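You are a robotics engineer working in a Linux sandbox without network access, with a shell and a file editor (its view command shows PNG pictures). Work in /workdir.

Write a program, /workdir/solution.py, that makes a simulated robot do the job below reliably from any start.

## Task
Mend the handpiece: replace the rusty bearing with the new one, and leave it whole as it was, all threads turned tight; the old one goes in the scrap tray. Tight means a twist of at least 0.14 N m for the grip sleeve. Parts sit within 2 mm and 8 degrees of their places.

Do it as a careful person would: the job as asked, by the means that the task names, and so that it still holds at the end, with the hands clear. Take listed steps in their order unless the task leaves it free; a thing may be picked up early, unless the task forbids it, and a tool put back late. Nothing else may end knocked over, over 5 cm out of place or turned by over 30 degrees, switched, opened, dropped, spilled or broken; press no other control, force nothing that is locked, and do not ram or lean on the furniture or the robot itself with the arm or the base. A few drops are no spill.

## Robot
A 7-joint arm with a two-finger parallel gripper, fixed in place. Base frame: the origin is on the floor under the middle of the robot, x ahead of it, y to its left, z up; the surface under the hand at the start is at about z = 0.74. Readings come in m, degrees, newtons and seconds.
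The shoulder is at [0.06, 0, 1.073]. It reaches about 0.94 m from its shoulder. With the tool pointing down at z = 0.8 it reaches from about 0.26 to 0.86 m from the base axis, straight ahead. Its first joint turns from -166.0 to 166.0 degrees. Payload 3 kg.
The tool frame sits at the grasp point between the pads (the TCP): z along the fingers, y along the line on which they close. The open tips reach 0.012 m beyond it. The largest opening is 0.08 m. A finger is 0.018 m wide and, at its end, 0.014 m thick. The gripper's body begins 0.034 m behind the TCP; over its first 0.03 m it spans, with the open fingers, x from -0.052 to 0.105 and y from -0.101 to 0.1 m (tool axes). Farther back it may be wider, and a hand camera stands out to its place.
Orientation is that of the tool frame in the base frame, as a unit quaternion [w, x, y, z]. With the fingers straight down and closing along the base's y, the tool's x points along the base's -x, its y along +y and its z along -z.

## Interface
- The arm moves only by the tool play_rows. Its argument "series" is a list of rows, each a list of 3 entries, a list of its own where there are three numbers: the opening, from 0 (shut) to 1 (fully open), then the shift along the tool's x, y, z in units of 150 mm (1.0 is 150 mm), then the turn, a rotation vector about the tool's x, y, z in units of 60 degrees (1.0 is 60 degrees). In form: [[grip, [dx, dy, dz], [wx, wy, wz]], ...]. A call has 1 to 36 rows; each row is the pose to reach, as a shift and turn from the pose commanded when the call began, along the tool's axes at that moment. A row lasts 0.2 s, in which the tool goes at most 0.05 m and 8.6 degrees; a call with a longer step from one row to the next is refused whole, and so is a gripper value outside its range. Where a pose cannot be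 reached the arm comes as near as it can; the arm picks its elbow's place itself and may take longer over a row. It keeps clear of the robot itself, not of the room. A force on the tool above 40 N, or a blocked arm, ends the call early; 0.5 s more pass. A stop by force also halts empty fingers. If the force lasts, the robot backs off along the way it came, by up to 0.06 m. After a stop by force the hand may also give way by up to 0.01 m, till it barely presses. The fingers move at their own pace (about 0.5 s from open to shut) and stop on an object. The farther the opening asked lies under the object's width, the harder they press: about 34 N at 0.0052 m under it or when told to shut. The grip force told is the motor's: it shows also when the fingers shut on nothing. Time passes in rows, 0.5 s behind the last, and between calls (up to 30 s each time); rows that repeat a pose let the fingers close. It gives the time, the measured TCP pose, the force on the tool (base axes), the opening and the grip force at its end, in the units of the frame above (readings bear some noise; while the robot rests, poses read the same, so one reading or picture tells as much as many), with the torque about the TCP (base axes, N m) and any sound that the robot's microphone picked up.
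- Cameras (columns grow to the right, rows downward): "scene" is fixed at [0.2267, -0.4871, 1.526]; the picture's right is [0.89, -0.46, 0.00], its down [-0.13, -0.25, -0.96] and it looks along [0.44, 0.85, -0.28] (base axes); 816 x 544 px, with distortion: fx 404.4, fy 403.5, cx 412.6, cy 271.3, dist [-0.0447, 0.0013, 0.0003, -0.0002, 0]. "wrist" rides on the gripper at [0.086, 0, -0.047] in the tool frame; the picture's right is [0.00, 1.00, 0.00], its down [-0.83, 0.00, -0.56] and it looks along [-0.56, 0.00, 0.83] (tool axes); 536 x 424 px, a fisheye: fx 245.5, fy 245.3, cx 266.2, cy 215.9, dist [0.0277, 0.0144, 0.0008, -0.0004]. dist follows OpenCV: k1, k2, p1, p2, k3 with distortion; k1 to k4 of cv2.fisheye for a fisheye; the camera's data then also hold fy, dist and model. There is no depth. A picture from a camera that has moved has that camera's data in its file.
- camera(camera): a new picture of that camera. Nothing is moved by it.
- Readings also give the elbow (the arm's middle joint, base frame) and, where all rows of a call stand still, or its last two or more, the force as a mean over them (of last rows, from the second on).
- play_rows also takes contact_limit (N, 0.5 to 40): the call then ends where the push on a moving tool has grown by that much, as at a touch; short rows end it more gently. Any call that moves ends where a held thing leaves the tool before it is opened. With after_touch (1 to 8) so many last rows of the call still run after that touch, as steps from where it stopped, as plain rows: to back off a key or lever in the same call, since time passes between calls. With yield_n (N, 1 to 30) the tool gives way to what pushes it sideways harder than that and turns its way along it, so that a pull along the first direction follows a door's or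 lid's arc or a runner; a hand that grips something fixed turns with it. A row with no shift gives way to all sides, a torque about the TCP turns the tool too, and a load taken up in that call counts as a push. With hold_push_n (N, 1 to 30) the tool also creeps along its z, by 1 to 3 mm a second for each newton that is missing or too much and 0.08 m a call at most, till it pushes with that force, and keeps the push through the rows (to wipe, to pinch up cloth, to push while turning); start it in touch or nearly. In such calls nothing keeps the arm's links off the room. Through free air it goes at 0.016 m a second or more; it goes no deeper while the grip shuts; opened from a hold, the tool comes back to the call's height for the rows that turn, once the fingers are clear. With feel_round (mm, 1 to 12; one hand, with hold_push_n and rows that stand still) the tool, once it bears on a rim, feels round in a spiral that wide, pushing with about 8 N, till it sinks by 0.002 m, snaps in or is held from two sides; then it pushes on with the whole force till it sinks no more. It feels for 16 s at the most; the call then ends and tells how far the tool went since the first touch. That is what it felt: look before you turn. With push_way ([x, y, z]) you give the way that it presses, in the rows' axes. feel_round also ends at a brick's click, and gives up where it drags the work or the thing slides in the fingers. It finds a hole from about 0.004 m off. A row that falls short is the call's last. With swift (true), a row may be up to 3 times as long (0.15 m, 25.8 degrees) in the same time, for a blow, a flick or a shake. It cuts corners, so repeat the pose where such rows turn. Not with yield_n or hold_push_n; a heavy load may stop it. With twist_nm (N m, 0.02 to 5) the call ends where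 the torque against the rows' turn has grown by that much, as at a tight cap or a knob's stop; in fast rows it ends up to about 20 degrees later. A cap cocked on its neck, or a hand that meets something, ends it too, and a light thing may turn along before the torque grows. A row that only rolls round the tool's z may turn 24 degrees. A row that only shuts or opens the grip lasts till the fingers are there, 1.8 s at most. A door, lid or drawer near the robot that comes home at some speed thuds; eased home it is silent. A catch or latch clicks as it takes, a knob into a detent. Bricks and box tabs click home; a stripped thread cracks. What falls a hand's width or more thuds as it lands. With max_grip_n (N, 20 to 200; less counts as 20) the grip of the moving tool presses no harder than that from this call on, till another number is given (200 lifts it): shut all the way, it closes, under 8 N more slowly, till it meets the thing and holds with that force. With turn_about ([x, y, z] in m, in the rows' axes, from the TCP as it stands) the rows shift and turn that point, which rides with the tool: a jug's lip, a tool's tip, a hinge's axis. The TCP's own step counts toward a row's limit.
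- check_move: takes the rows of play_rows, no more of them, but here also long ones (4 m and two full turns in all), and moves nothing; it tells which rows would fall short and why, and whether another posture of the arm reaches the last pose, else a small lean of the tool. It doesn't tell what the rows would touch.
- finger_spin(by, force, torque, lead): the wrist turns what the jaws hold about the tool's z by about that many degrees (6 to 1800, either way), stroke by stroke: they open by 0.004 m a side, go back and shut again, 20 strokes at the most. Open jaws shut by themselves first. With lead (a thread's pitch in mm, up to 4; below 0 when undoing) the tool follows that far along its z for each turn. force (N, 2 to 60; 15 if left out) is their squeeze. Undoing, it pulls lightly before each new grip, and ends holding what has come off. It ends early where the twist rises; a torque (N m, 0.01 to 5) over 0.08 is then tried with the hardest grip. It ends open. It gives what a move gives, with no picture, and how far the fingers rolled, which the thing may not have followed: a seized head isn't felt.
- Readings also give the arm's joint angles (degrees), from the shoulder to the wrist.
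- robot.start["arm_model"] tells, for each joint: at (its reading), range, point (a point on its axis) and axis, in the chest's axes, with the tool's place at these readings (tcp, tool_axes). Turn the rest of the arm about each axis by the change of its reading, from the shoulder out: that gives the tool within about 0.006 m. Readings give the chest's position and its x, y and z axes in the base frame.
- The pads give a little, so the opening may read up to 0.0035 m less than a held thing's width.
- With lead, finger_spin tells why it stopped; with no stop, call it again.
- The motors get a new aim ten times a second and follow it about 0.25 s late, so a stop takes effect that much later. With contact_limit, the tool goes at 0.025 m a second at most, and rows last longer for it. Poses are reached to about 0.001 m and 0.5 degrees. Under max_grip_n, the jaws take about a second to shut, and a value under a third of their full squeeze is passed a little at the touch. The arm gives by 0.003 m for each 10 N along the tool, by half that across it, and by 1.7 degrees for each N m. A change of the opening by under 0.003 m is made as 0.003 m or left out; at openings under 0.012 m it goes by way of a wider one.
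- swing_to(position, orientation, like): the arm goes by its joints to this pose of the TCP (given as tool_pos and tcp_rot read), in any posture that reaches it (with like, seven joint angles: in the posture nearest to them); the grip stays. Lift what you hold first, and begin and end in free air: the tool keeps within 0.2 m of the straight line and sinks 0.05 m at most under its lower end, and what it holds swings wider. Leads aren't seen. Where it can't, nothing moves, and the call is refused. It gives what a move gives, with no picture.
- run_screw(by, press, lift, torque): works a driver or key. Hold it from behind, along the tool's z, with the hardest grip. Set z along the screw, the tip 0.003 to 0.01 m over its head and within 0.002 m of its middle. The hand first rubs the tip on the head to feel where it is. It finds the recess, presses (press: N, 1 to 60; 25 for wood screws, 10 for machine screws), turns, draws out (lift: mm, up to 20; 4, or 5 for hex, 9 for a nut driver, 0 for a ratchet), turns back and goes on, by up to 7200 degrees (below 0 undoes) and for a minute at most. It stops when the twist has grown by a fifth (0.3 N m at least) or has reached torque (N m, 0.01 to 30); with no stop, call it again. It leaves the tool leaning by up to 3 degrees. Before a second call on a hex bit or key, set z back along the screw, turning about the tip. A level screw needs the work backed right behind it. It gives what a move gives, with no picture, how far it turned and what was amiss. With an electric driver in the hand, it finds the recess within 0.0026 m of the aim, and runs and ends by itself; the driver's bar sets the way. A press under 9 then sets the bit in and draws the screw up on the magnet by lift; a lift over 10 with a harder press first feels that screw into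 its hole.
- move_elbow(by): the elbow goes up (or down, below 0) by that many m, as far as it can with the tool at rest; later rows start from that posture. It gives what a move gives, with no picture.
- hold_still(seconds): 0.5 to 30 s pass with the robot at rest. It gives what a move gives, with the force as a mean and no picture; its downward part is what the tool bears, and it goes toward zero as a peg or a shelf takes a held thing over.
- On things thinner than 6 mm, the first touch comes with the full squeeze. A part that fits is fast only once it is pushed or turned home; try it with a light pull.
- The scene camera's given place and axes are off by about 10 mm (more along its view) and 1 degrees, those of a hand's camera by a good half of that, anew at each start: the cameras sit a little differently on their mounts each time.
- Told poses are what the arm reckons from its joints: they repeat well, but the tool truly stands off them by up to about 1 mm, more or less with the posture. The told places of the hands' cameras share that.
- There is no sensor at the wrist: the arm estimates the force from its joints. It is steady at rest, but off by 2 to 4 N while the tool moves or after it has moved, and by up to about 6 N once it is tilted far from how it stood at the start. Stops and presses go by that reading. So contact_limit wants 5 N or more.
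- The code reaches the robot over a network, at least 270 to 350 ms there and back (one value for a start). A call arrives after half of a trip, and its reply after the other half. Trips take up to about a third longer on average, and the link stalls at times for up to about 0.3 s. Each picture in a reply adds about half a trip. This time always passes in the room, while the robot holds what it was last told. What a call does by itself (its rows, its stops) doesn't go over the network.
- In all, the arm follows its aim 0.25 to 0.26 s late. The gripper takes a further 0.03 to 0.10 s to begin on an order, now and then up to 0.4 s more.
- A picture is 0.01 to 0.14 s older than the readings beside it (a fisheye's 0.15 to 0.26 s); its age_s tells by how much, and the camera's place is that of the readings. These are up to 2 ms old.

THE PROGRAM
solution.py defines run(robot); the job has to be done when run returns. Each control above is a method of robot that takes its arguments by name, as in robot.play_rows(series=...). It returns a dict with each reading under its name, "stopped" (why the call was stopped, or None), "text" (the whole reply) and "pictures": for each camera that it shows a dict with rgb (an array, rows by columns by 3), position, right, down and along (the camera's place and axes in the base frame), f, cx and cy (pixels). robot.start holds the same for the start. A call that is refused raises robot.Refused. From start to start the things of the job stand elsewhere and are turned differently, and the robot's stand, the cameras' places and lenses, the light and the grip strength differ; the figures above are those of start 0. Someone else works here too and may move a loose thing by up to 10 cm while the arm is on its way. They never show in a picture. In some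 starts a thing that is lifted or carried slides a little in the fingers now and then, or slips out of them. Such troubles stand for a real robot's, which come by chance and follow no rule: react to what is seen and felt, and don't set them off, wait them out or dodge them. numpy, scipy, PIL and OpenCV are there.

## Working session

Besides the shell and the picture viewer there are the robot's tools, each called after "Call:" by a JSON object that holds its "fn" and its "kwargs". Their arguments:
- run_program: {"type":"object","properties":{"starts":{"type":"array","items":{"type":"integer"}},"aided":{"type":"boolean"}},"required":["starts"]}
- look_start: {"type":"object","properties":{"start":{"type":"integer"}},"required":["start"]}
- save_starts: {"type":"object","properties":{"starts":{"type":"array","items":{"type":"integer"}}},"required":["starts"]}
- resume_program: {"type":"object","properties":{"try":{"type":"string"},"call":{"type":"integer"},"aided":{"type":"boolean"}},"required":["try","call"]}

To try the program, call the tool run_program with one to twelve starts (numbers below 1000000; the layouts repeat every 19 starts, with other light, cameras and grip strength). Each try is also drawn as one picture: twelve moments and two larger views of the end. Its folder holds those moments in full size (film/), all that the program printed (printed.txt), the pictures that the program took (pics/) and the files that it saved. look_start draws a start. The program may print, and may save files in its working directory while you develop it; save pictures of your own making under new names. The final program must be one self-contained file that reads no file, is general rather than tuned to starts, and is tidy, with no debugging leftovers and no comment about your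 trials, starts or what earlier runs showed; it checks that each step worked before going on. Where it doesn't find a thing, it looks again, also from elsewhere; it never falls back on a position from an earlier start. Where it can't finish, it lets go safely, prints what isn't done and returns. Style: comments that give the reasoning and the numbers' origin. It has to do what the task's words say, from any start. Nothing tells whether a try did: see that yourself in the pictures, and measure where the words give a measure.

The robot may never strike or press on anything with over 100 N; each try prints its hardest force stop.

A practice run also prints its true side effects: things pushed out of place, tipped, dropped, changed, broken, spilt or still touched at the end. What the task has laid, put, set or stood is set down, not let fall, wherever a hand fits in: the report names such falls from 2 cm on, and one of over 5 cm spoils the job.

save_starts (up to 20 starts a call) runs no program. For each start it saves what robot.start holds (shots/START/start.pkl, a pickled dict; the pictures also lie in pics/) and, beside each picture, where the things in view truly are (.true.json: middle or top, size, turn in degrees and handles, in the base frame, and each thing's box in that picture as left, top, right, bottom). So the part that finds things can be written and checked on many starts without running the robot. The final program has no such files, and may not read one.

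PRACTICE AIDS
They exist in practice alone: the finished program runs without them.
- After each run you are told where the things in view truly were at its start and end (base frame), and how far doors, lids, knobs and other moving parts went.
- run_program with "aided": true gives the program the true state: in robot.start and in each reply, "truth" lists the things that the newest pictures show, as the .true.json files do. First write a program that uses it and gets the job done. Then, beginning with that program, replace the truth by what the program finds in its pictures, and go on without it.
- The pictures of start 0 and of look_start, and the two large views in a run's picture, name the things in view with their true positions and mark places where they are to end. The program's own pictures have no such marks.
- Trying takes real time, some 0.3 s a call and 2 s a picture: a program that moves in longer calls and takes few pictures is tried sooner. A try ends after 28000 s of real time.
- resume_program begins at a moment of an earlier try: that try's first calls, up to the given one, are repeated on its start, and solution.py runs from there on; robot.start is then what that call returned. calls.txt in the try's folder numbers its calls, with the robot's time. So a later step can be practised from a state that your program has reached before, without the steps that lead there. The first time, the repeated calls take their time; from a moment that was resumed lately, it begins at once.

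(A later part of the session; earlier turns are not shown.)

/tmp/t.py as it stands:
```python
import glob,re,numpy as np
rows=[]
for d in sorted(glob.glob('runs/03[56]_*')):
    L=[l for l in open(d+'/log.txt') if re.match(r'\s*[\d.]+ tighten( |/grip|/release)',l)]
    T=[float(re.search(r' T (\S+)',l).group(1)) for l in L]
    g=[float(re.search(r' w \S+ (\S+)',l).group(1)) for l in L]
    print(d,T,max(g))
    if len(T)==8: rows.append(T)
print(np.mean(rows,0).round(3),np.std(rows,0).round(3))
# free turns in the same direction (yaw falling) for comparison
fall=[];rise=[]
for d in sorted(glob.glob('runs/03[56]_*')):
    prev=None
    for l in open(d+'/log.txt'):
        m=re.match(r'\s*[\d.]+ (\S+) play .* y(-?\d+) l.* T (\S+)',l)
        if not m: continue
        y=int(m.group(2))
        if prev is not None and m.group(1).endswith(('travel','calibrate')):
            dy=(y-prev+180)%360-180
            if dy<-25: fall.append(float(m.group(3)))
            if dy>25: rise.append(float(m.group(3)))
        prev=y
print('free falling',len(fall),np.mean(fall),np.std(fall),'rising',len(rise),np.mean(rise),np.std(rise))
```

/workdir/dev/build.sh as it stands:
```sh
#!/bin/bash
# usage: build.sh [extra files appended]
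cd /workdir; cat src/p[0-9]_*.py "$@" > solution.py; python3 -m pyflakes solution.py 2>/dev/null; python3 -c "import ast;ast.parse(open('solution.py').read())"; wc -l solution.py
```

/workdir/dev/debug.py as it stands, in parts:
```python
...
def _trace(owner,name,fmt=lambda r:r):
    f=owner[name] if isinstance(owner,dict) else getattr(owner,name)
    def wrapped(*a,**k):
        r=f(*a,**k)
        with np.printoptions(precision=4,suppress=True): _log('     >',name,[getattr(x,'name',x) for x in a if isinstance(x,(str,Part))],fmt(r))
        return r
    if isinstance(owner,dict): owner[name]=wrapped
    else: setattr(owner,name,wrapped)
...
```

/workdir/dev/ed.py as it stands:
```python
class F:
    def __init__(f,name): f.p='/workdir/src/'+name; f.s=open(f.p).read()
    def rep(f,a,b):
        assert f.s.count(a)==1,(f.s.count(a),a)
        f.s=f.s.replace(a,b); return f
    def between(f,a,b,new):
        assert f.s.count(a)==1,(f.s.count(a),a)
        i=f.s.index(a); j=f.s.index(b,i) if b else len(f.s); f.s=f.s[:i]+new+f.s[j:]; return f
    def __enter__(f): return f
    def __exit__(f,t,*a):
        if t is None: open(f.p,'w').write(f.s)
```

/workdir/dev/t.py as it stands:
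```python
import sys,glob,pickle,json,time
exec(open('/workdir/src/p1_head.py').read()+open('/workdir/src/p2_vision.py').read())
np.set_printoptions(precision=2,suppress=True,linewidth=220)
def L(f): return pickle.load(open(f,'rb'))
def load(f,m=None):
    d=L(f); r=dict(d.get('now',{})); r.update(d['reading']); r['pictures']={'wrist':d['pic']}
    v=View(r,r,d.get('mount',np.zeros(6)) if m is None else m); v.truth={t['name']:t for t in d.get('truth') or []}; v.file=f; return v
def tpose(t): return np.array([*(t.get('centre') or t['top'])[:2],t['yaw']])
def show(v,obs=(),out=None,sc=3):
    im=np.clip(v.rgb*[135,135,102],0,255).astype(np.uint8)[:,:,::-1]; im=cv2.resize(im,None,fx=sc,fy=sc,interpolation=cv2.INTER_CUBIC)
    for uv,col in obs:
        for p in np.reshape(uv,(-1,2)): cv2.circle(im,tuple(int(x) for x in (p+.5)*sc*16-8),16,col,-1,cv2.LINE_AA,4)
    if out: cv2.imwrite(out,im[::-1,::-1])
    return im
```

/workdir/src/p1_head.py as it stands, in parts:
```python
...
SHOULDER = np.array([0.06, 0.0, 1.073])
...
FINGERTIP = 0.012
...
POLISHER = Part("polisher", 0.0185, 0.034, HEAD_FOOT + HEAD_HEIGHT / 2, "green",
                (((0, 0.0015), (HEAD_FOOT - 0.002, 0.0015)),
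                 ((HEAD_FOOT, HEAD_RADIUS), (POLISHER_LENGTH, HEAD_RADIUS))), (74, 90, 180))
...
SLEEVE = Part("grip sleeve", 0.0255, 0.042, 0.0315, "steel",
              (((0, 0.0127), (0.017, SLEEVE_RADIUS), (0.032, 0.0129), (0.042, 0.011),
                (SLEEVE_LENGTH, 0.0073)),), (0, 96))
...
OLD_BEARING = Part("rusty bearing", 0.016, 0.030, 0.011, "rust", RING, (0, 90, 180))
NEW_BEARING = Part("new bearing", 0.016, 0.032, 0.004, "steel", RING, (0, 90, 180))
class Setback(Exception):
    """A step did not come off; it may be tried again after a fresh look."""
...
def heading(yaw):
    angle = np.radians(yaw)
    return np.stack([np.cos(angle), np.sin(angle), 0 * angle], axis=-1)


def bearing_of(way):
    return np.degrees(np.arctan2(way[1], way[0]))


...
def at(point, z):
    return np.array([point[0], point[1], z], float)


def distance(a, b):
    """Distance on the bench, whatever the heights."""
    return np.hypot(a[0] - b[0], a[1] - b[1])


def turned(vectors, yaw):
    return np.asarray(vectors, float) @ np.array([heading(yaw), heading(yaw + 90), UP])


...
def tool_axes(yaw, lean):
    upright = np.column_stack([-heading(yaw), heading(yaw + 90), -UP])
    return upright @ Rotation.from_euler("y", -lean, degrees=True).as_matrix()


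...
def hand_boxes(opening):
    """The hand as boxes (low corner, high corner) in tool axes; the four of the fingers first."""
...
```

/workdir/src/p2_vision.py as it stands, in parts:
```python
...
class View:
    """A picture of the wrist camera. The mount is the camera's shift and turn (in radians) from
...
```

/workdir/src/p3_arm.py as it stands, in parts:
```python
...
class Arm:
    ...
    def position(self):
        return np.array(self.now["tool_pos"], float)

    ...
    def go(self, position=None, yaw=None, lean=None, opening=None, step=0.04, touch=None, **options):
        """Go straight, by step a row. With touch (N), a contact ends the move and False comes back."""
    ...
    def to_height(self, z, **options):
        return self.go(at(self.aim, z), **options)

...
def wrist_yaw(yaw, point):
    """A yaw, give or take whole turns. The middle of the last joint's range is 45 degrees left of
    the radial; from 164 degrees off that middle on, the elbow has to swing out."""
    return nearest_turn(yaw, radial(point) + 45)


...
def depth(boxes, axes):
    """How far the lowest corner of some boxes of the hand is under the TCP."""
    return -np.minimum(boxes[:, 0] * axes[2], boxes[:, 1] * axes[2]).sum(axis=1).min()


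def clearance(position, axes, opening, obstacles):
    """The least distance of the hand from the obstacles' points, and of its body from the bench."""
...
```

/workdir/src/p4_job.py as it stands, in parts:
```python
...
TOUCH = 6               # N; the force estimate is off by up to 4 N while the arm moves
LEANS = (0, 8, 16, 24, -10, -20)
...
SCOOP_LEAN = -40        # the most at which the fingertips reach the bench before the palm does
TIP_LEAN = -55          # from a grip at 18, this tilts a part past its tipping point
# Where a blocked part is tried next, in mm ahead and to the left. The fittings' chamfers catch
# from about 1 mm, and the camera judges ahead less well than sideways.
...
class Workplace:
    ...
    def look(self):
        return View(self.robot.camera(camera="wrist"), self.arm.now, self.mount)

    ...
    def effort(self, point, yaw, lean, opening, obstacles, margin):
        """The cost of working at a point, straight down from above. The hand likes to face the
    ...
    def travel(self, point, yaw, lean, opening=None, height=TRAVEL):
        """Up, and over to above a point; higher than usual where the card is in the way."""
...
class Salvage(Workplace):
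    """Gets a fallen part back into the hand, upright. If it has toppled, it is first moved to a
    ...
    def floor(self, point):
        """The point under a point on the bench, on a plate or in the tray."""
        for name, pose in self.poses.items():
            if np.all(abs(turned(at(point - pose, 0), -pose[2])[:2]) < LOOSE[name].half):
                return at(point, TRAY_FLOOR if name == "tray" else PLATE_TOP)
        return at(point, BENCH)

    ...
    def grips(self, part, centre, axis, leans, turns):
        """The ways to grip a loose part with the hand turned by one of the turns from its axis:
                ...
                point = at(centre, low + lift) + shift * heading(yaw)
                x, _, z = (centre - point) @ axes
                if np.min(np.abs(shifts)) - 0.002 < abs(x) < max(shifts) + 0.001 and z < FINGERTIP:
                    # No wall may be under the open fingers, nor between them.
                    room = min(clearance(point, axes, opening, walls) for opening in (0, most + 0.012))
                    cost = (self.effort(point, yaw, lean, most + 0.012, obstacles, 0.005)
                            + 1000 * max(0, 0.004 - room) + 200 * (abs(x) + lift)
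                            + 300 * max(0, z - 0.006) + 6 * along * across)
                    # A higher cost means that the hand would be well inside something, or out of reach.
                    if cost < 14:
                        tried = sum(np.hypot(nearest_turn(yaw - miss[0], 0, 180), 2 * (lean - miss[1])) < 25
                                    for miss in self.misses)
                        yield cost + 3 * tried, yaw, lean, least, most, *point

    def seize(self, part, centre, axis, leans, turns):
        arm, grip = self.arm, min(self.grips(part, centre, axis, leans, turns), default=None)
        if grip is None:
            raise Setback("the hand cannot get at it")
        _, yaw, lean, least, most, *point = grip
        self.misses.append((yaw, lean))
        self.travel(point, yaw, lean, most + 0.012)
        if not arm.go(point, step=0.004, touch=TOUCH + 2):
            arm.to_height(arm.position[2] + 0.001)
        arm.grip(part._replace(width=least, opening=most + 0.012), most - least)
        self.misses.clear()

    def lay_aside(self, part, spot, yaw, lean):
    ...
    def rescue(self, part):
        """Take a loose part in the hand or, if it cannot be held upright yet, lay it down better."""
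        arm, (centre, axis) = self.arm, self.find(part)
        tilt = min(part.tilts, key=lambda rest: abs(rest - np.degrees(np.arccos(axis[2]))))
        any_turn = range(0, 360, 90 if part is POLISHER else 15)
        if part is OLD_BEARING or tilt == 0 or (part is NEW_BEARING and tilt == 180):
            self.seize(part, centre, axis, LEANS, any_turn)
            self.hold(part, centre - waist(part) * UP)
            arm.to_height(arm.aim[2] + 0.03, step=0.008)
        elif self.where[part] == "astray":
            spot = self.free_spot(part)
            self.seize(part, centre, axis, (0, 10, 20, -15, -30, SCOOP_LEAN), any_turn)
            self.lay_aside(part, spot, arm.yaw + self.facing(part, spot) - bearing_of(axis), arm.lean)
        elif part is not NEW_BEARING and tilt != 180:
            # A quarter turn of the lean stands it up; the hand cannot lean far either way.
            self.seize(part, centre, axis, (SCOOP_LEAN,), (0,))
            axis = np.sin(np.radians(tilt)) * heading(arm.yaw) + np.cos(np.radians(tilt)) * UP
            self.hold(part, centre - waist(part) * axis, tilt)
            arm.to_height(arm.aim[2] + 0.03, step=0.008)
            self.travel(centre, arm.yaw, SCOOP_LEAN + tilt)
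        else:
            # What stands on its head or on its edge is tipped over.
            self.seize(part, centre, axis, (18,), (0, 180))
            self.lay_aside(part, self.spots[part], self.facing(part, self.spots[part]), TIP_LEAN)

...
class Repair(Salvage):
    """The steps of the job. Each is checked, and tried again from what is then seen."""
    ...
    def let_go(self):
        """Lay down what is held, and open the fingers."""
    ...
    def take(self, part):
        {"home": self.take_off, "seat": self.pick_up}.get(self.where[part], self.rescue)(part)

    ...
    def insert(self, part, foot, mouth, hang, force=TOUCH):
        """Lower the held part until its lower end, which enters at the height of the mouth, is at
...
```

```bash
cd /workdir; cat > dev/e13.py <<'EOF'
exec(open('/workdir/dev/t.py').read()+open('/workdir/src/p3_arm.py').read()+open('/workdir/src/p4_job.py').read())
from multiprocessing import Pool
land=pickle.load(open('/workdir/dev/land.pkl','rb'))
P={p.name:p for p in(POLISHER,SLEEVE,OLD_BEARING,NEW_BEARING)}
def job(o):
    j=Repair.__new__(Repair); j.home,j.poses,j.card,j.spots,j.misses=o['home'],o['poses'],o['card'],{},[]
    part=P[o['part']]
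    j.where={POLISHER:'seat',SLEEVE:'seat' if part in(OLD_BEARING,NEW_BEARING) else 'home',OLD_BEARING:'home',NEW_BEARING:'seat'}; j.where[part]='astray'
    return j,part
def one(o):
    if o['axis'] is None: return f"{o['part']:14s} none {o['t']['centre']}"
    j,part=job(o); centre,axis=o['waist'],o['axis']
    tilt = min(part.tilts, key=lambda rest: abs(rest - np.degrees(np.arccos(axis[2]))))
    any_turn = range(0, 360, 90 if part is POLISHER else 15)
    up=part is OLD_BEARING or tilt == 0 or (part is NEW_BEARING and tilt == 180)
    g=min(j.grips(part,centre,axis,LEANS if up else (0, 10, 20, -15, -30, SCOOP_LEAN),any_turn),default=None)
    loc=turned(centre-at(j.home,0),-j.home[2])
    s=f"{o['part']:14s} {'1' if o['first'] else ' '} t{tilt:3d} loc {loc[0]:6.3f} {loc[1]:6.3f} z{centre[2]:.3f} az {(bearing_of(axis)-j.home[2]+90)%180-90:4.0f} r {distance(centre,SHOULDER):.2f} "
    return s+('NO GRIP' if g is None else f'cost {g[0]:.1f} turn {(g[1]-bearing_of(axis)+90)%180-90:.0f} lean {g[2]} w {g[3]:.3f} {g[4]:.3f}')+' '+o['f'][14:26]
if __name__=='__main__':
    with Pool() as p:
        for s in sorted(p.map(one,land,1)): print(s)
EOF
time python3 dev/e13.py
```

```text
grip sleeve      t 96 loc  0.024  0.093 z0.753 az   -1 r 0.81 NO GRIP 039_start4/0
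grip sleeve      t 96 loc -0.130 -0.026 z0.753 az    2 r 0.49 cost 0.0 turn 0 lean 0 w 0.025 0.026 032_start1/0
grip sleeve      t 96 loc -0.135  0.095 z0.753 az   14 r 0.56 cost 0.1 turn 0 lean 0 w 0.025 0.025 033_start5/0
grip sleeve      t 96 loc -0.159  0.098 z0.752 az    1 r 0.40 cost 0.0 turn -0 lean 0 w 0.025 0.025 031_start7/0
grip sleeve      t 96 loc -0.162  0.087 z0.753 az    8 r 0.40 cost 0.1 turn -0 lean 0 w 0.025 0.025 028_start7/0
grip sleeve      t 96 loc -0.164  0.101 z0.753 az    3 r 0.40 cost 0.0 turn 0 lean 0 w 0.025 0.025 039_start7/0
grip sleeve      t 96 loc -0.169  0.078 z0.753 az    4 r 0.57 cost 0.0 turn -0 lean 0 w 0.025 0.025 034_start3/0
grip sleeve      t 96 loc -0.181 -0.018 z0.753 az   32 r 0.44 cost 0.3 turn 0 lean 0 w 0.025 0.025 039_start1/0
grip sleeve      t 96 loc -0.188  0.084 z0.752 az   -1 r 0.57 cost 0.0 turn 0 lean 0 w 0.025 0.026 034_start10/
grip sleeve      t 96 loc -0.232  0.023 z0.753 az  -24 r 0.44 cost 0.2 turn 0 lean 0 w 0.025 0.026 031_start0/0
grip sleeve      t 96 loc -0.312 -0.126 z0.753 az    2 r 0.31 cost 0.0 turn 0 lean 0 w 0.025 0.025 031_start0/0
grip sleeve    1 t 96 loc  0.003 -0.083 z0.753 az  -77 r 0.68 cost 3.1 turn 0 lean 0 w 0.025 0.025 034_start3/0
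grip sleeve    1 t 96 loc  0.004  0.105 z0.753 az   79 r 0.76 cost 10.0 turn 15 lean 0 w 0.025 0.039 034_start10/
grip sleeve    1 t 96 loc  0.004  0.311 z0.753 az   89 r 0.78 cost 0.0 turn -90 lean 0 w 0.025 0.057 027_start237
grip sleeve    1 t 96 loc  0.006  0.077 z0.753 az  -82 r 0.56 cost 1.8 turn 0 lean 0 w 0.025 0.026 020_start13/
grip sleeve    1 t 96 loc  0.016  0.086 z0.753 az  -88 r 0.57 cost 1.9 turn -0 lean 0 w 0.025 0.025 039_start7/0
grip sleeve    1 t 96 loc  0.032  0.074 z0.753 az   40 r 0.72 cost 5.5 turn 45 lean 0 w 0.025 0.058 020_start9/0
grip sleeve    1 t 96 loc  0.035  0.074 z0.753 az   82 r 0.59 cost 2.0 turn 0 lean 0 w 0.025 0.026 027_start13/
grip sleeve    1 t 96 loc  0.076  0.075 z0.753 az   82 r 0.74 cost 12.2 turn 90 lean 0 w 0.025 0.057 033_start5/0
grip sleeve    1 t 96 loc  0.077 -0.094 z0.753 az  -47 r 0.69 cost 3.0 turn 15 lean 0 w 0.025 0.039 032_start1/0
grip sleeve    1 t 96 loc  0.107  0.175 z0.753 az   60 r 0.68 cost 0.3 turn -90 lean 0 w 0.025 0.057 031_start7/0
grip sleeve    1 t 96 loc  0.123  0.399 z0.753 az   24 r 0.78 cost 0.2 turn 0 lean 0 w 0.025 0.025 028_start7/0
grip sleeve    1 t 96 loc  0.124 -0.019 z0.753 az  -15 r 0.87 NO GRIP 032_start2/1
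grip sleeve    1 t 96 loc  0.132  0.225 z0.753 az   40 r 0.90 NO GRIP 034_start6/0
grip sleeve    1 t 96 loc -0.004  0.074 z0.753 az    1 r 0.67 cost 3.1 turn -90 lean 0 w 0.025 0.057 020_start0/0
grip sleeve    1 t 96 loc -0.005  0.077 z0.753 az   82 r 0.67 cost 3.6 turn 15 lean 0 w 0.025 0.039 028_start0/0
grip sleeve    1 t 96 loc -0.008  0.096 z0.753 az   81 r 0.76 cost 4.3 turn -0 lean 0 w 0.025 0.025 027_start2/0
grip sleeve    1 t 96 loc -0.010  0.059 z0.753 az   -4 r 0.77 cost 6.6 turn -75 lean 0 w 0.025 0.062 039_start4/0
grip sleeve    1 t 96 loc -0.013  0.094 z0.753 az  -80 r 0.68 cost 4.1 turn 0 lean 0 w 0.025 0.025 027_start110
grip sleeve    1 t 96 loc -0.023  0.059 z0.753 az   17 r 0.67 cost 4.0 turn -90 lean 0 w 0.025 0.057 027_start259
grip sleeve    1 t 96 loc -0.054  0.092 z0.753 az  -13 r 0.63 cost 1.1 turn 0 lean 0 w 0.025 0.026 031_start0/0
grip sleeve    1 t 96 loc -0.084  0.243 z0.753 az  -13 r 0.63 cost 0.1 turn -0 lean 0 w 0.025 0.025 039_start1/0
grip sleeve    1 t 96 loc -0.126 -0.080 z0.753 az  -84 r 0.43 cost 2.5 turn -75 lean 0 w 0.025 0.062 020_start7/0
new bearing      t  0 loc -0.157  0.085 z0.743 az  -45 r 0.54 cost 1.2 turn 45 lean 0 w 0.016 0.016 031_start0/0
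new bearing    1 t  0 loc  0.027 -0.087 z0.743 az  -45 r 0.74 cost 1.9 turn -60 lean 0 w 0.016 0.016 034_start6/0
new bearing    1 t  0 loc -0.014 -0.071 z0.743 az  -45 r 0.71 cost 4.3 turn -45 lean 8 w 0.016 0.016 034_start10/
new bearing    1 t  0 loc -0.028 -0.157 z0.765 az  -45 r 0.69 cost 0.0 turn 45 lean 0 w 0.016 0.016 039_start4/0
new bearing    1 t  0 loc -0.030 -0.088 z0.743 az  -45 r 0.64 cost 1.7 turn -90 lean 0 w 0.016 0.016 034_start3/0
new bearing    1 t  0 loc -0.048 -0.234 z0.743 az  -45 r 0.57 cost 1.2 turn 45 lean 0 w 0.016 0.016 033_start5/0
new bearing    1 t  0 loc -0.067  0.177 z0.743 az  -45 r 0.66 cost 2.0 turn 45 lean 0 w 0.016 0.016 027_start237
new bearing    1 t 90 loc  0.111  0.233 z0.749 az  -74 r 0.84 cost 6.4 turn -90 lean -30 w 0.006 0.007 027_start110
new bearing    1 t 90 loc  0.138  0.105 z0.748 az   -3 r 0.69 cost 10.1 turn 0 lean 10 w 0.016 0.016 020_start7/0
new bearing    1 t 90 loc -0.031  0.078 z0.749 az   12 r 0.67 cost 2.5 turn -90 lean 0 w 0.006 0.007 027_start259
new bearing    1 t 90 loc -0.124 -0.036 z0.749 az   24 r 0.52 cost 0.2 turn -0 lean 0 w 0.016 0.016 031_start0/0
new bearing    1 t180 loc  0.062  0.072 z0.743 az    0 r 0.82 NO GRIP 027_start2/0
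new bearing    1 t180 loc  0.068  0.190 z0.743 az  -45 r 0.78 cost 6.8 turn 45 lean 0 w 0.016 0.016 020_start0/0
new bearing    1 t180 loc -0.038  0.013 z0.744 az    4 r 0.51 NO GRIP 028_start7/0
new bearing    1 t180 loc -0.068  0.048 z0.743 az   -0 r 0.48 cost 2.8 turn 0 lean 0 w 0.016 0.016 020_start13/
new bearing    1 t180 loc -0.077 -0.025 z0.743 az   -0 r 0.47 cost 1.2 turn 0 lean 0 w 0.016 0.016 039_start13/
new bearing    1 t180 loc -0.178 -0.139 z0.743 az    0 r 0.39 cost 1.2 turn 0 lean 0 w 0.016 0.016 031_start7/0
new bearing    1 t180 loc -0.279 -0.030 z0.743 az  -45 r 0.49 cost 1.2 turn 45 lean 0 w 0.016 0.016 032_start4/0
polisher         t 74 loc -0.185  0.015 z0.750 az  -50 r 0.48 cost 0.5 turn 0 lean 0 w 0.018 0.018 033_start5/0
polisher         t 74 loc -0.185 -0.010 z0.750 az  -50 r 0.58 cost 0.5 turn 0 lean 0 w 0.018 0.018 032_start4/0
polisher         t 90 loc -0.175 -0.007 z0.750 az  -54 r 0.58 cost 0.5 turn 0 lean 0 w 0.018 0.018 032_start2/0
polisher         t 90 loc -0.183 -0.013 z0.750 az  -46 r 0.52 cost 0.5 turn -0 lean 0 w 0.018 0.018 034_start3/0
polisher         t 90 loc -0.188 -0.011 z0.751 az  -49 r 0.48 cost 0.5 turn 0 lean 0 w 0.018 0.018 034_start9/1
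polisher         t 90 loc -0.189 -0.012 z0.751 az  -50 r 0.54 cost 0.5 turn 0 lean 0 w 0.018 0.018 034_start10/
polisher         t180 loc -0.055  0.095 z0.743 az  -45 r 0.64 cost 1.3 turn 30 lean 0 w 0.018 0.018 034_start9/0
polisher         t180 loc -0.083 -0.168 z0.743 az  -45 r 0.64 cost 1.1 turn 45 lean 0 w 0.018 0.018 034_start6/0
polisher         t180 loc -0.185 -0.014 z0.743 az  -45 r 0.44 cost 1.1 turn 45 lean 0 w 0.018 0.018 032_start1/0
polisher         t180 loc -0.187 -0.008 z0.743 az  -45 r 0.55 cost 1.1 turn 45 lean 0 w 0.018 0.018 034_start10/
polisher       1 t 74 loc  0.023  0.167 z0.758 az   78 r 0.60 cost 4.9 turn -90 lean 0 w 0.007 0.007 020_start13/
polisher       1 t 74 loc -0.018  0.092 z0.750 az  -43 r 0.78 cost 11.8 turn 0 lean 0 w 0.018 0.018 032_start4/0
polisher       1 t 74 loc -0.021  0.174 z0.756 az   73 r 0.70 cost 5.4 turn -90 lean 0 w 0.007 0.007 027_start110
polisher       1 t 74 loc -0.023  0.077 z0.751 az   79 r 0.65 cost 5.0 turn 0 lean 0 w 0.018 0.018 033_start5/0
polisher       1 t 90 loc  0.054  0.072 z0.750 az   80 r 0.74 cost 2.2 turn 0 lean 0 w 0.018 0.018 034_start9/0
polisher       1 t 90 loc  0.065  0.156 z0.750 az  -87 r 0.81 cost 6.2 turn -90 lean 10 w 0.007 0.007 033_start3/0
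polisher       1 t 90 loc -0.007  0.080 z0.751 az   86 r 0.71 cost 5.0 turn -0 lean 0 w 0.018 0.018 034_start3/0
polisher       1 t 90 loc -0.029  0.174 z0.750 az   89 r 0.69 cost 2.6 turn -90 lean 0 w 0.007 0.007 020_start0/0
polisher       1 t 90 loc -0.035  0.146 z0.749 az   12 r 0.74 cost 5.2 turn 0 lean 0 w 0.018 0.018 032_start2/0
polisher       1 t 90 loc -0.041  0.227 z0.750 az  -66 r 0.70 cost 0.7 turn 0 lean 0 w 0.018 0.018 027_start237
polisher       1 t 90 loc -0.051  0.203 z0.750 az   -2 r 0.54 cost 0.0 turn -0 lean 0 w 0.018 0.018 020_start7/0
polisher       1 t 90 loc -0.051  0.214 z0.750 az   13 r 0.75 cost 0.1 turn 0 lean 0 w 0.018 0.018 027_start2/0
polisher       1 t 90 loc -0.140  0.150 z0.750 az  -76 r 0.60 cost 0.9 turn 0 lean 0 w 0.018 0.018 027_start259
polisher       1 t180 loc  0.003  0.091 z0.743 az  -45 r 0.74 cost 2.0 turn -45 lean 0 w 0.018 0.018 034_start6/0
polisher       1 t180 loc  0.006  0.168 z0.753 az  -45 r 0.83 cost 8.9 turn 75 lean 20 w 0.018 0.018 033_start4/0
polisher       1 t180 loc  0.007  0.091 z0.747 az    6 r 0.56 cost 1.7 turn -90 lean 0 w 0.018 0.018 031_start7/0
polisher       1 t180 loc  0.092 -0.010 z0.743 az  -45 r 0.73 cost 7.3 turn 60 lean 0 w 0.018 0.018 031_start0/0
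polisher       1 t180 loc -0.001  0.155 z0.753 az  -45 r 0.71 cost 4.9 turn -30 lean 0 w 0.018 0.018 020_start9/0
polisher       1 t180 loc -0.003  0.094 z0.743 az  -45 r 0.75 cost 3.3 turn -45 lean 0 w 0.018 0.018 034_start10/
polisher       1 t180 loc -0.015  0.169 z0.751 az   80 r 0.56 cost 6.5 turn -30 lean 0 w 0.018 0.018 027_start13/
polisher       1 t180 loc -0.038  0.071 z0.743 az  -45 r 0.60 cost 1.7 turn -15 lean 0 w 0.018 0.018 032_start1/0
rusty bearing    t  0 loc  0.095 -0.194 z0.747 az  -45 r 0.72 cost 1.2 turn 45 lean 0 w 0.016 0.016 032_start1/0
rusty bearing    t  0 loc  0.096 -0.129 z0.747 az  -45 r 0.82 cost 5.4 turn -90 lean 16 w 0.016 0.016 032_start4/0
rusty bearing    t  0 loc  0.096 -0.182 z0.747 az  -45 r 0.76 cost 1.7 turn -90 lean 0 w 0.016 0.016 034_start3/0
rusty bearing    t  0 loc  0.098 -0.157 z0.747 az  -45 r 0.81 cost 3.2 turn 45 lean 8 w 0.016 0.016 034_start10/
rusty bearing    t  0 loc -0.105 -0.139 z0.747 az  -45 r 0.51 cost 1.2 turn 45 lean 0 w 0.016 0.016 033_start5/0
rusty bearing    t  0 loc -0.136  0.001 z0.747 az  -45 r 0.59 cost 1.7 turn 0 lean 0 w 0.016 0.016 034_start6/0
rusty bearing  1 t  0 loc  0.017 -0.107 z0.743 az   -0 r 0.57 cost 3.7 turn -90 lean 0 w 0.016 0.016 020_start7/0
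rusty bearing  1 t  0 loc  0.022 -0.138 z0.747 az    0 r 0.59 cost 1.9 turn -75 lean 0 w 0.016 0.016 028_start7/0
rusty bearing  1 t  0 loc  0.024 -0.138 z0.747 az    0 r 0.59 cost 1.9 turn -75 lean 0 w 0.016 0.016 031_start7/0
rusty bearing  1 t  0 loc  0.028 -0.170 z0.747 az    0 r 0.60 cost 1.2 turn 0 lean 0 w 0.016 0.016 039_start7/0
rusty bearing  1 t  0 loc  0.038 -0.071 z0.743 az  -45 r 0.71 cost 9.3 turn 30 lean 0 w 0.016 0.016 034_start3/0
rusty bearing  1 t  0 loc  0.049 -0.053 z0.743 az  -45 r 0.79 cost 6.9 turn 0 lean 0 w 0.016 0.016 032_start4/0
rusty bearing  1 t  0 loc  0.051 -0.054 z0.743 az    0 r 0.80 NO GRIP 032_start2/0
rusty bearing  1 t  0 loc  0.057 -0.113 z0.743 az  -45 r 0.67 cost 1.6 turn 0 lean 0 w 0.016 0.016 032_start1/0
rusty bearing  1 t  0 loc  0.058 -0.125 z0.743 az  -45 r 0.72 cost 3.8 turn -45 lean 0 w 0.016 0.016 020_start9/0
rusty bearing  1 t  0 loc  0.059 -0.116 z0.743 az  -45 r 0.72 cost 1.3 turn 30 lean 0 w 0.016 0.016 027_start259
rusty bearing  1 t  0 loc  0.094 -0.193 z0.747 az  -45 r 0.72 cost 1.2 turn 45 lean 0 w 0.016 0.016 039_start1/0
rusty bearing  1 t  0 loc  0.095 -0.190 z0.747 az  -45 r 0.77 cost 1.2 turn 45 lean 0 w 0.016 0.016 034_start9/1
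rusty bearing  1 t  0 loc  0.100 -0.030 z0.747 az   -0 r 0.65 cost 1.3 turn 15 lean 0 w 0.016 0.016 039_start13/
rusty bearing  1 t  0 loc  0.102 -0.038 z0.747 az  -45 r 0.77 cost 4.2 turn -30 lean 0 w 0.016 0.016 027_start110
rusty bearing  1 t  0 loc  0.116 -0.049 z0.743 az  -45 r 0.84 cost 7.1 turn 30 lean -20 w 0.016 0.016 034_start10/
rusty bearing  1 t  0 loc  0.127 -0.016 z0.747 az   -0 r 0.68 cost 2.0 turn -15 lean 0 w 0.016 0.016 027_start13/
rusty bearing  1 t  0 loc -0.004 -0.070 z0.743 az  -45 r 0.62 cost 2.9 turn -45 lean 0 w 0.016 0.016 020_start0/0
rusty bearing  1 t  0 loc -0.047 -0.003 z0.743 az  -45 r 0.68 cost 10.7 turn 45 lean 8 w 0.016 0.016 034_start6/0
rusty bearing  1 t  0 loc -0.062 -0.083 z0.743 az  -45 r 0.56 cost 1.9 turn -60 lean 0 w 0.016 0.016 033_start5/0
rusty bearing  1 t 90 loc  0.052 -0.073 z0.748 az   18 r 0.72 cost 1.1 turn -90 lean 0 w 0.006 0.007 027_start237
rusty bearing  1 t 90 loc  0.108 -0.024 z0.749 az  -59 r 0.66 cost 1.0 turn -90 lean 0 w 0.006 0.007 020_start13/
rusty bearing  1 t 90 loc -0.094 -0.110 z0.748 az  -34 r 0.66 cost 0.3 turn 0 lean 0 w 0.016 0.016 027_start2/0
rusty bearing  1 t180 loc  0.056 -0.101 z0.747 az  -45 r 0.68 cost 10.5 turn 75 lean 0 w 0.016 0.016 031_start0/0
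real	1m53.744s
user	3m34.682s
sys	0m0.141s
```

```bash
cd /workdir; cat > dev/e14.py <<'EOF'
exec(open('/workdir/dev/e13.py').read().split("def one(o)")[0])
def best_grip(j,part,centre,axis):
    tilt = min(part.tilts, key=lambda rest: abs(rest - np.degrees(np.arccos(axis[2]))))
    any_turn = range(0, 360, 90 if part is POLISHER else 15)
    up=part is OLD_BEARING or tilt == 0 or (part is NEW_BEARING and tilt == 180)
    return min(j.grips(part,centre,axis,LEANS if up else (0, 10, 20, -15, -30, SCOOP_LEAN),any_turn),default=(99,))
def shoves(j,part,centre,axis,top):
    obstacles,walls=j.obstacles(part,centre),j.walls()
    L_=part.shape[-1][-1][0]-part.shape[-1][0][0]; out=[]
    for az in range(0,360,30):
        way=heading(az); ext=abs(way@axis)*L_/2+np.sqrt(max(0,1-(way@axis)**2))*part.width/2
        path=centre+np.linspace(0,0.05,6)[:,None]*way
        gaps=np.linalg.norm(path[:,None,:2]-walls[None,:,:2],axis=2).min(1)
        if gaps.min()<min(gaps[0],part.width/2)-0.002: continue
        for yaw,lean in product(wrist_yaw(j.home[2]+np.arange(0,360,15),centre),(0,10,20,-15,-30,-40)):
            axes=tool_axes(yaw,lean); tip=abs(way@heading(yaw))*0.009+abs(way@heading(yaw+90))*0.014
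            d=depth(hand_boxes(0)[:2],axes)
            if top: start=at(centre,2*centre[2]-j.floor(centre)[2]+d)-FINGERTIP*at(axes[:,2],0)
            else:
                start=centre-way*(ext+tip+0.003); start=at(start,max(j.floor(start)[2],j.floor(centre)[2])+0.002+d)-FINGERTIP*at(axes[:,2],0)
            pts=[start+s*way for s in(0,0.025,0.05)]
            room=min(clearance(p,axes,0,walls) for p in pts)
            out.append((max(j.effort(p,yaw,lean,0,obstacles,0.005) for p in pts[::2])+1000*max(0,0.002-room),az,yaw,lean))
    return out
def one(o):
    if o['axis'] is None: return
    j,part=job(o); centre,axis=o['waist'],o['axis']; g=best_grip(j,part,centre,axis)
    if g[0]<6.5: return
    loc=turned(centre-at(j.home,0),-j.home[2]); s=f"{o['part']:14s} loc {loc[0]:6.3f} {loc[1]:6.3f} r {distance(centre,SHOULDER):.2f} grip {g[0]:.1f}"
    for top in(0,1):
        S=shoves(j,part,centre,axis,top); s+='\n    '+('drag ' if top else 'push ')
        for az in sorted({x[1] for x in S}):
            b=min(x for x in S if x[1]==az)
            if b[0]<12:
                a=best_grip(j,part,centre+0.05*heading(az),axis)[0]
                if a<min(g[0]-2,9): s+=f' [{(az-j.home[2]+180)%360-180:.0f}: {b[0]:.1f}->{a:.1f}]'
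    return s
if __name__=='__main__':
    with Pool() as p:
        for s in p.imap(one,land,1):
            if s: print(s,flush=True)
EOF
time python3 dev/e14.py
```

```text
new bearing    loc  0.068  0.190 r 0.78 grip 6.8
    push  [-75: 9.4->2.9]
    drag  [-105: 5.8->4.4] [-75: 9.4->2.9]
new bearing    loc  0.138  0.105 r 0.69 grip 10.1
    push  [120: 11.9->4.4] [-120: 11.7->2.1] [-90: 7.2->7.3]
    drag  [120: 6.8->4.4] [150: 6.8->1.7] [180: 6.8->1.7] [-150: 6.8->0.0] [-120: 6.8->2.1] [-90: 3.5->7.3]
new bearing    loc  0.062  0.072 r 0.82 grip 99.0
    push 
    drag 
new bearing    loc -0.038  0.013 r 0.51 grip 99.0
    push  [90: 11.7->3.3]
    drag  [60: 10.4->8.3] [90: 8.1->3.3] [120: 8.1->2.7] [150: 8.1->1.1] [-180: 8.1->3.0] [-120: 11.7->8.7]
rusty bearing  loc  0.056 -0.101 r 0.68 grip 10.5
    push  [-45: 8.4->1.2] [-75: 8.7->1.2]
    drag  [-45: 9.3->1.2] [-75: 9.3->1.2]
polisher       loc  0.092 -0.010 r 0.73 grip 7.3
    push  [75: 11.7->4.0] [105: 10.6->4.0] [-135: 10.3->5.2]
    drag  [75: 8.1->4.0] [105: 11.1->4.0] [-135: 11.1->5.2]
rusty bearing  loc  0.051 -0.054 r 0.80 grip 99.0
    push 
    drag  [-150: 9.4->2.0] [-120: 9.8->1.5]
grip sleeve    loc  0.124 -0.019 r 0.87 grip 99.0
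    push 
    drag 
polisher       loc -0.018  0.092 r 0.78 grip 11.8
    push  [165: 7.6->0.4] [-135: 7.6->1.0]
    drag  [165: 0.5->0.4] [-165: 0.5->0.4] [-135: 0.5->1.0]
rusty bearing  loc  0.049 -0.053 r 0.79 grip 6.9
    push 
    drag  [-165: 6.5->3.7] [-135: 4.9->2.4]
polisher       loc  0.006  0.168 r 0.83 grip 8.9
    push 
    drag 
grip sleeve    loc  0.076  0.075 r 0.74 grip 12.2
    push 
    drag  [105: 7.7->6.8] [135: 7.7->3.7]
rusty bearing  loc  0.116 -0.049 r 0.84 grip 7.1
    push 
    drag  [-135: 9.1->5.1]
grip sleeve    loc  0.004  0.105 r 0.76 grip 10.0
    push  [-45: 6.1->3.8] [15: 9.8->7.1] [45: 8.8->7.6] [135: 11.7->6.5] [-105: 5.0->7.9] [-75: 5.3->7.5]
    drag  [-45: 1.5->3.8] [15: 6.3->7.1] [45: 3.7->7.6] [75: 2.3->7.9] [105: 2.6->6.6] [135: 1.6->6.5] [165: 0.7->2.5] [-165: 0.7->1.8] [-135: 0.7->3.9] [-105: 4.6->7.9] [-75: 4.8->7.5]
rusty bearing  loc  0.038 -0.071 r 0.71 grip 9.3
    push  [-105: 10.0->1.2]
    drag  [165: 11.7->7.3] [-165: 11.7->1.8] [-135: 9.9->1.7] [-105: 9.4->1.2] [-75: 9.4->2.8]
rusty bearing  loc -0.047 -0.003 r 0.68 grip 10.7
    push 
    drag  [105: 9.2->3.8] [-105: 9.2->5.4]
grip sleeve    loc  0.132  0.225 r 0.90 grip 99.0
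    push 
    drag 
grip sleeve    loc -0.010  0.059 r 0.77 grip 6.6
    push 
    drag  [135: 3.1->1.9] [165: 3.1->1.3]
grip sleeve    loc  0.024  0.093 r 0.81 grip 99.0
    push 
    drag  [-165: 5.1->3.3]
real	6m48.638s
user	13m13.216s
sys	0m0.203s
```

```bash
cd /workdir; cat > /tmp/e.py <<'EOF'
import sys; sys.path.insert(0,'dev')
from ed import F
with F('p4_job.py') as f:
    f.rep('''    def seize(self, part, centre, axis, leans, turns):
        arm, grip = self.arm, min(self.grips(part, centre, axis, leans, turns), default=None)
        if grip is None:
            raise Setback("the hand cannot get at it")
''','''    def drag(self, part, centre, grip_cost):
        """Press the shut fingertips on a part and slide it to where a grip costs less."""
        arm, obstacles, walls = self.arm, self.obstacles(part, centre), self.walls()
        top = 2 * centre - self.floor(centre)

        def pressing(yaw, lean, shift):
            """The cost and the TCP with the fingertips' lowest edge on the part."""
            axes = tool_axes(yaw, lean)
            point = top + shift - axes @ [0.009 * np.sign(lean), 0, FINGERTIP]
            return (self.effort(point, yaw, lean, 0, obstacles, 0.005)
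                    + 1000 * max(0, 0.002 - clearance(point, axes, 0, walls)), point)

        yaw, lean = min(product(wrist_yaw(self.home[2] + np.arange(0, 360, 15), centre), LOW_LEANS),
                        key=lambda stance: pressing(*stance, 0)[0])
        drags = []
        for way in heading(np.arange(0, 360, 30)):
            shifts = np.linspace(0, 0.05, 6)[:, None] * way
            # The part may slide along a wall or away from it, but not into it.
            gaps = np.linalg.norm((centre + shifts[:, None] - walls)[..., :2], axis=-1).min(axis=1)
            cost = max(pressing(yaw, lean, shift)[0] for shift in shifts)
            if cost < WORST and gaps.min() > min(gaps[0], part.width / 2) - 0.002:
                drags.append((cost + grip_cost(centre + shifts[-1]), *shifts[-1]))
        if min(drags, default=[np.inf])[0] == np.inf:
            return False
        point = pressing(yaw, lean, 0)[1]
        self.travel(point, yaw, lean, 0)
        arm.to_height(point[2] + 0.015, step=0.005, touch=TOUCH + 2)
        arm.to_height(point[2] - 0.005, step=0.002, touch=TOUCH)
        # The arm gives by 0.3 mm for each newton, so this presses with some 7 N.
        arm.to_height(arm.position[2] - 0.002)
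        arm.go(arm.aim + min(drags)[1:], step=0.003, touch=2 * TOUCH)
        arm.to_height(arm.aim[2] + 0.02, step=0.004)
        return True

    def seize(self, part, centre, axis, leans, turns):
        def best(place):
            return min(self.grips(part, place, axis, leans, turns), default=[np.inf])

        arm, grip = self.arm, best(centre)
        if grip[0] > AWKWARD and self.drag(part, centre, lambda place: best(place)[0]):
            raise Setback("it had to be dragged clear")
        if grip[0] == np.inf:
            raise Setback("the hand cannot get at it")
''')
    f.rep('''                    # A higher cost means that the hand would be well inside something, or out of reach.
                    if cost < 14:''','''                    if cost < WORST:''')
    f.rep('''(0, 10, 20, -15, -30, SCOOP_LEAN), any_turn)''','''LOW_LEANS, any_turn)''')
    f.rep('''TIP_LEAN = -55 ''','''LOW_LEANS = (0, 10, 20, -15, -30, SCOOP_LEAN)
TIP_LEAN = -55 ''')
    f.rep('''# Where a blocked part is tried next''','''# Costs of a stance: from the first on it has no margin left, and from the second on the hand would
# be well inside something, or out of reach.
AWKWARD, WORST = 8, 14
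# Where a blocked part is tried next''')
EOF
python3 /tmp/e.py
cat > dev/x9.py <<'EOF'

# ---- dev: go on from a saved state
import glob as _glob
def _restore(j,run,k,where):
    fs=sorted(_glob.glob('/workdir/runs/%s/*.pkl'%run)); d=_STATE[k]
EOF
grep -n "" runs/039_start4/calls.txt | awk '$2+0>335 && $2+0<375' | head -30; grep -E "^ *(3[3-7][0-9]\.[0-9]) |pic 04[0-5]" runs/039_start4/log.txt | cut -c1-100; cat dev/x5.py | tail -12
```

```text
123:123 335.8 s play_rows
124:124 336.3 s camera
125:125 345.5 s play_rows
126:126 347.2 s play_rows
127:127 347.6 s camera
128:128 349.5 s play_rows
129:129 353.0 s play_rows
130:130 353.4 s camera
131:131 357.2 s play_rows
132:132 359.0 s play_rows
133:133 359.3 s camera
134:134 367.7 s play_rows
135:135 369.6 s play_rows
136:136 373.9 s play_rows
137:137 374.4 s camera
 330.3 find/revisit/travel play [0.45, 0.5855, 0.9594] y36 l0 F [0.9, 0.1, 0.4] T -0.2 w 0.0799 0.0 
 333.3 find/revisit/travel play [0.2982, 0.7318, 0.9606] y61 l0 F [-0.9, 0.0, 0.7] T -0.1 w 0.0799 0
 335.8 find/revisit/travel play [0.3933, 0.6835, 0.9448] y46 l0 F [0.1, 0.0, -1.4] T -0.15 w 0.0799 
   pic 040_rescue-find-revisit 
 345.5 find/inspect/travel play [0.322, 0.7027, 0.9399] y-15 l0 F [-0.3, -0.5, -0.9] T -0.24 w 0.079
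 347.2 rescue/find/inspect play [0.3229, 0.702, 0.8803] y-15 l0 F [-1.6, -0.7, -0.2] T -0.18 w 0.079
   pic 041_rescue-find-inspect 
 349.5 find/inspect/travel play [0.3223, 0.7024, 0.9399] y-15 l0 F [-1.5, 1.2, -1.0] T -0.24 w 0.079
 353.0 find/inspect/travel play [0.3225, 0.7021, 0.9401] y75 l0 F [0.4, -0.4, 0.0] T -0.09 w 0.0799 
   pic 042_rescue-find-inspect 
 357.2 find/inspect/travel play [0.3226, 0.7024, 0.9397] y-195 l0 F [-0.6, 1.0, -0.9] T -0.07 w 0.07
 359.0 rescue/find/inspect play [0.3223, 0.7026, 0.88] y-195 l0 F [-1.5, -0.6, 1.0] T -0.15 w 0.0799
   pic 043_rescue-find-inspect 
 367.7 bring/let_go play [0.3222, 0.7026, 0.8802] y-195 l0 F [-1.7, -0.6, 1.0] T -0.16 w 0.0799 0.1 
 369.6 whereabouts/over_home/travel play [0.3225, 0.7026, 0.9405] y-195 l0 F [-0.3, -0.2, -1.4] T -0
 373.9 whereabouts/over_home/travel play [0.3943, 0.6788, 0.94] y46 l0 F [-1.2, 1.3, -0.6] T -0.35 w
   pic 044_bring-whereabouts 
 377.1 _ap2/approach/travel play [0.2177, 0.7304, 0.9398] y85 l0 F [-1.2, 0.5, -1.3] T -0.24 w 0.042
   pic 045_whereabouts-_ap2-approach 
_trace(globals(),'fit_part',lambda r:(round(float(r[0]),2),r[1],'tilt',round(np.degrees(np.arccos(r[2][2]))),'az',round(bearing_of(r[2]))))
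_trace(Salvage,'free_spot')
_seize=Salvage.seize
def _seize2(self,part,*a):
    _log('     truth',[(t['centre'],t['tilt']) for t in getattr(self.robot,'truth',None) or [] if part.name in t['name']]); return _seize(self,part,*a)
Salvage.seize=_seize2
SEED=2
PLAN=lambda rng:[str(rng.choice(['p1','p2'])),str(rng.choice(['g1','g2'])),'r1','n2']
_insp=Salvage.inspect
def _insp2(self,part,near):
    _log('     > inspect',np.round(near,4)); r=_insp(self,part,near); _log('     truth',[(t['centre'],t['tilt']) for t in getattr(self.robot,'truth',None) or [] if part.name in t['name']], 'earlier',r[0].earlier is not None); return r
Salvage.inspect=_insp2
```

```bash
cd /workdir; cat > /tmp/e.py <<'EOF'
import sys; sys.path.insert(0,'dev')
from ed import F
with F('p4_job.py') as f:
    f.rep('''        """Press the shut fingertips on a part and slide it to where a grip costs less."""''','''        """Press the shut fingertips on a part and slide it to where a grip costs less; False if
        there is no such way.\"\"\"''')
    f.rep('''        drags = []
''','''        drags, limit = [], min(grip_cost(centre) - 1, WORST)
''')
    f.rep('''            if cost < WORST and gaps.min() > min(gaps[0], part.width / 2) - 0.002:
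                drags.append((cost + grip_cost(centre + shifts[-1]), *shifts[-1]))
        if min(drags, default=[np.inf])[0] == np.inf:
            return False
''','''            if cost < limit and gaps.min() > min(gaps[0], part.width / 2) - 0.002:
                then = grip_cost(centre + shifts[-1])
                if then < limit:
                    drags.append((cost + then, *shifts[-1]))
        if not drags:
            return False
''')
    f.rep('''            raise Setback("it had to be dragged clear")''','''            self.misses.clear()
            raise Setback("it had to be dragged clear")''')
EOF
python3 /tmp/e.py
cat > dev/mk9.py <<'EOF'
# mk9.py run pic part -> dev/x9.py (restores the state of that run at that picture) ; prints the call number
import sys,glob,pickle,base64,zlib,re,cv2,numpy as np
run,k,part=sys.argv[1],int(sys.argv[2]),sys.argv[3]
fs=sorted(glob.glob(f'/workdir/runs/{run}/*.pkl')); L=lambda f:pickle.load(open(f,'rb'))
d=L(fs[k]); first=[]
for f in fs[:6]:
    e=L(f); p=dict(e['pic']); p['rgb']=cv2.imencode('.jpg',np.asarray(p['rgb']),[1,97])[1].tobytes(); first.append((p,e['reading']))
S=dict(mount=d['mount'].tolist(),home=d['home'].tolist(),poses={n:p.tolist() for n,p in L(fs[6])['poses'].items()} if len(sys.argv)>5 else {n:p.tolist() for n,p in d['poses'].items()},card=d['card'].tolist(),first=first)
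open('/workdir/dev/x9.py','w').write(f'''
import base64 as _b, zlib as _z
_ST=_pk.loads(_z.decompress(_b.b64decode("{base64.b64encode(zlib.compress(pickle.dumps(S))).decode()}")))
_trace(globals(),'fit_part',lambda r:(round(float(r[0]),2),r[1],'tilt',round(np.degrees(np.arccos(r[2][2]))),'az',round(bearing_of(r[2]))))
_insp=Salvage.inspect
def _insp2(self,part,near):
    r=_insp(self,part,near); print('  truth',[(t['centre'],t['tilt']) for t in getattr(self.robot,'truth',None) or [] if part.name in t['name']]); return r
Salvage.inspect=_insp2
def _plain_run(robot):
    j=Repair(robot); j.mount=np.array(_ST['mount']); j.home=np.array(_ST['home']); j.card=np.array(_ST['card']); j.poses={{n:np.array(p) for n,p in _ST['poses'].items()}}
    for p,r in _ST['first']:
        p['rgb']=cv2.imdecode(np.frombuffer(p['rgb'],np.uint8),1); j.first_views.append(View(dict(pictures=dict(wrist=p)),r,j.mount))
    j.where=dict(zip((POLISHER,SLEEVE,OLD_BEARING,NEW_BEARING),"{sys.argv[4]}".split(',')))
    part={part}
    for _ in range(4):
        try:
            j.take(part); print('now',j.where[part]); break
        except Setback as e:
            print(e); j.let_go()
    j.look()
''')
cams=[l for l in open(f'/workdir/runs/{run}/calls.txt') if 'camera' in l]; print(fs[k],cams[k])
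EOF
python3 dev/mk9.py 039_start4 34 SLEEVE seat,astray,home,seat true; dev/build.sh dev/debug.py dev/x9.py
python3 - <<'EOF'
import pickle,numpy as np
for o in pickle.load(open('/workdir/dev/land.pkl','rb')):
    if any(k in o['f'] and p in o['part'] for k,p in(('028_start7','new'),('032_start2','rusty'),('032_start4','polisher'),('033_start5','sleeve'),('034_start6','rusty'),('034_start3','rusty'),('031_start0','rusty'))) and o['first']: print(o['f'],o['part'],o['t']['centre'])
EOF
```

```text
/workdir/runs/039_start4/034_whereabouts-_ap2-approach.pkl 111 313.5 s camera

1640 solution.py
/workdir/runs/028_start7/032_take-rescue-revisit.pkl new bearing [0.566, 0.012, 0.748]
/workdir/runs/031_start0/041_take-rescue-revisit.pkl rusty bearing [0.471, 0.54, 0.747]
/workdir/runs/032_start2/026_take-rescue-revisit.pkl rusty bearing [0.86, -0.004, 0.743]
/workdir/runs/032_start4/011_take-rescue-revisit.pkl polisher [0.329, 0.73, 0.746]
/workdir/runs/033_start5/062_rescue-find-revisit.pkl grip sleeve [0.359, 0.677, 0.753]
/workdir/runs/034_start3/027_rescue-find-revisit.pkl rusty bearing [0.472, 0.584, 0.743]
/workdir/runs/034_start6/027_rescue-find-revisit.pkl rusty bearing [0.469, 0.537, 0.743]
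```

Call:
{"fn": "resume_program", "kwargs": {"try": "039_start4", "call": 111, "aided": true}}

```text
start 4: the program ran to its end; ended at 556 s after 93 calls; force stops 0; side effects: none; picture: runs/040_start4/film.png
truly, at the start (base frame, m): new bearing middle [0.485, 0.548, 0.765], turned -40.0 degrees; grip sleeve middle [0.395, 0.677, 0.853], turned -45.0 degrees; rubber polisher middle [0.395, 0.677, 0.892], turned -45.0 degrees; scrap tray top [0.543, 0.665, 0.744], turned 32.0 degrees
truly, at the end (base frame, m): new bearing middle [0.485, 0.548, 0.765], turned -40.0 degrees; grip sleeve middle [0.345, 0.759, 0.753], turned 126.0 degrees; rubber polisher middle [0.301, 0.771, 0.768], turned 5.0 degrees; rusty bearing middle [0.395, 0.677, 0.861], turned -45.0 degrees; scrap tray top [0.543, 0.665, 0.744], turned 32.0 degrees; parts board middle [0.281, 0.791, 0.754], turned -45.0 degrees; scrap tray middle [0.543, 0.665, 0.751], turned 32.0 degrees; bearing holder middle [0.504, 0.532, 0.753], turned -40.0 degrees; leaflet middle [0.655, 0.866, 0.873], turned -43.0 degrees
  truth [([0.345, 0.759, 0.753], 96)]
the hand cannot get at it
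  truth [([0.345, 0.759, 0.753], 96)]
the hand cannot get at it
  truth [([0.345, 0.759, 0.753], 96)]
the hand cannot get at it
  truth [([0.345, 0.759, 0.753], 96)]
the hand cannot get at it
```

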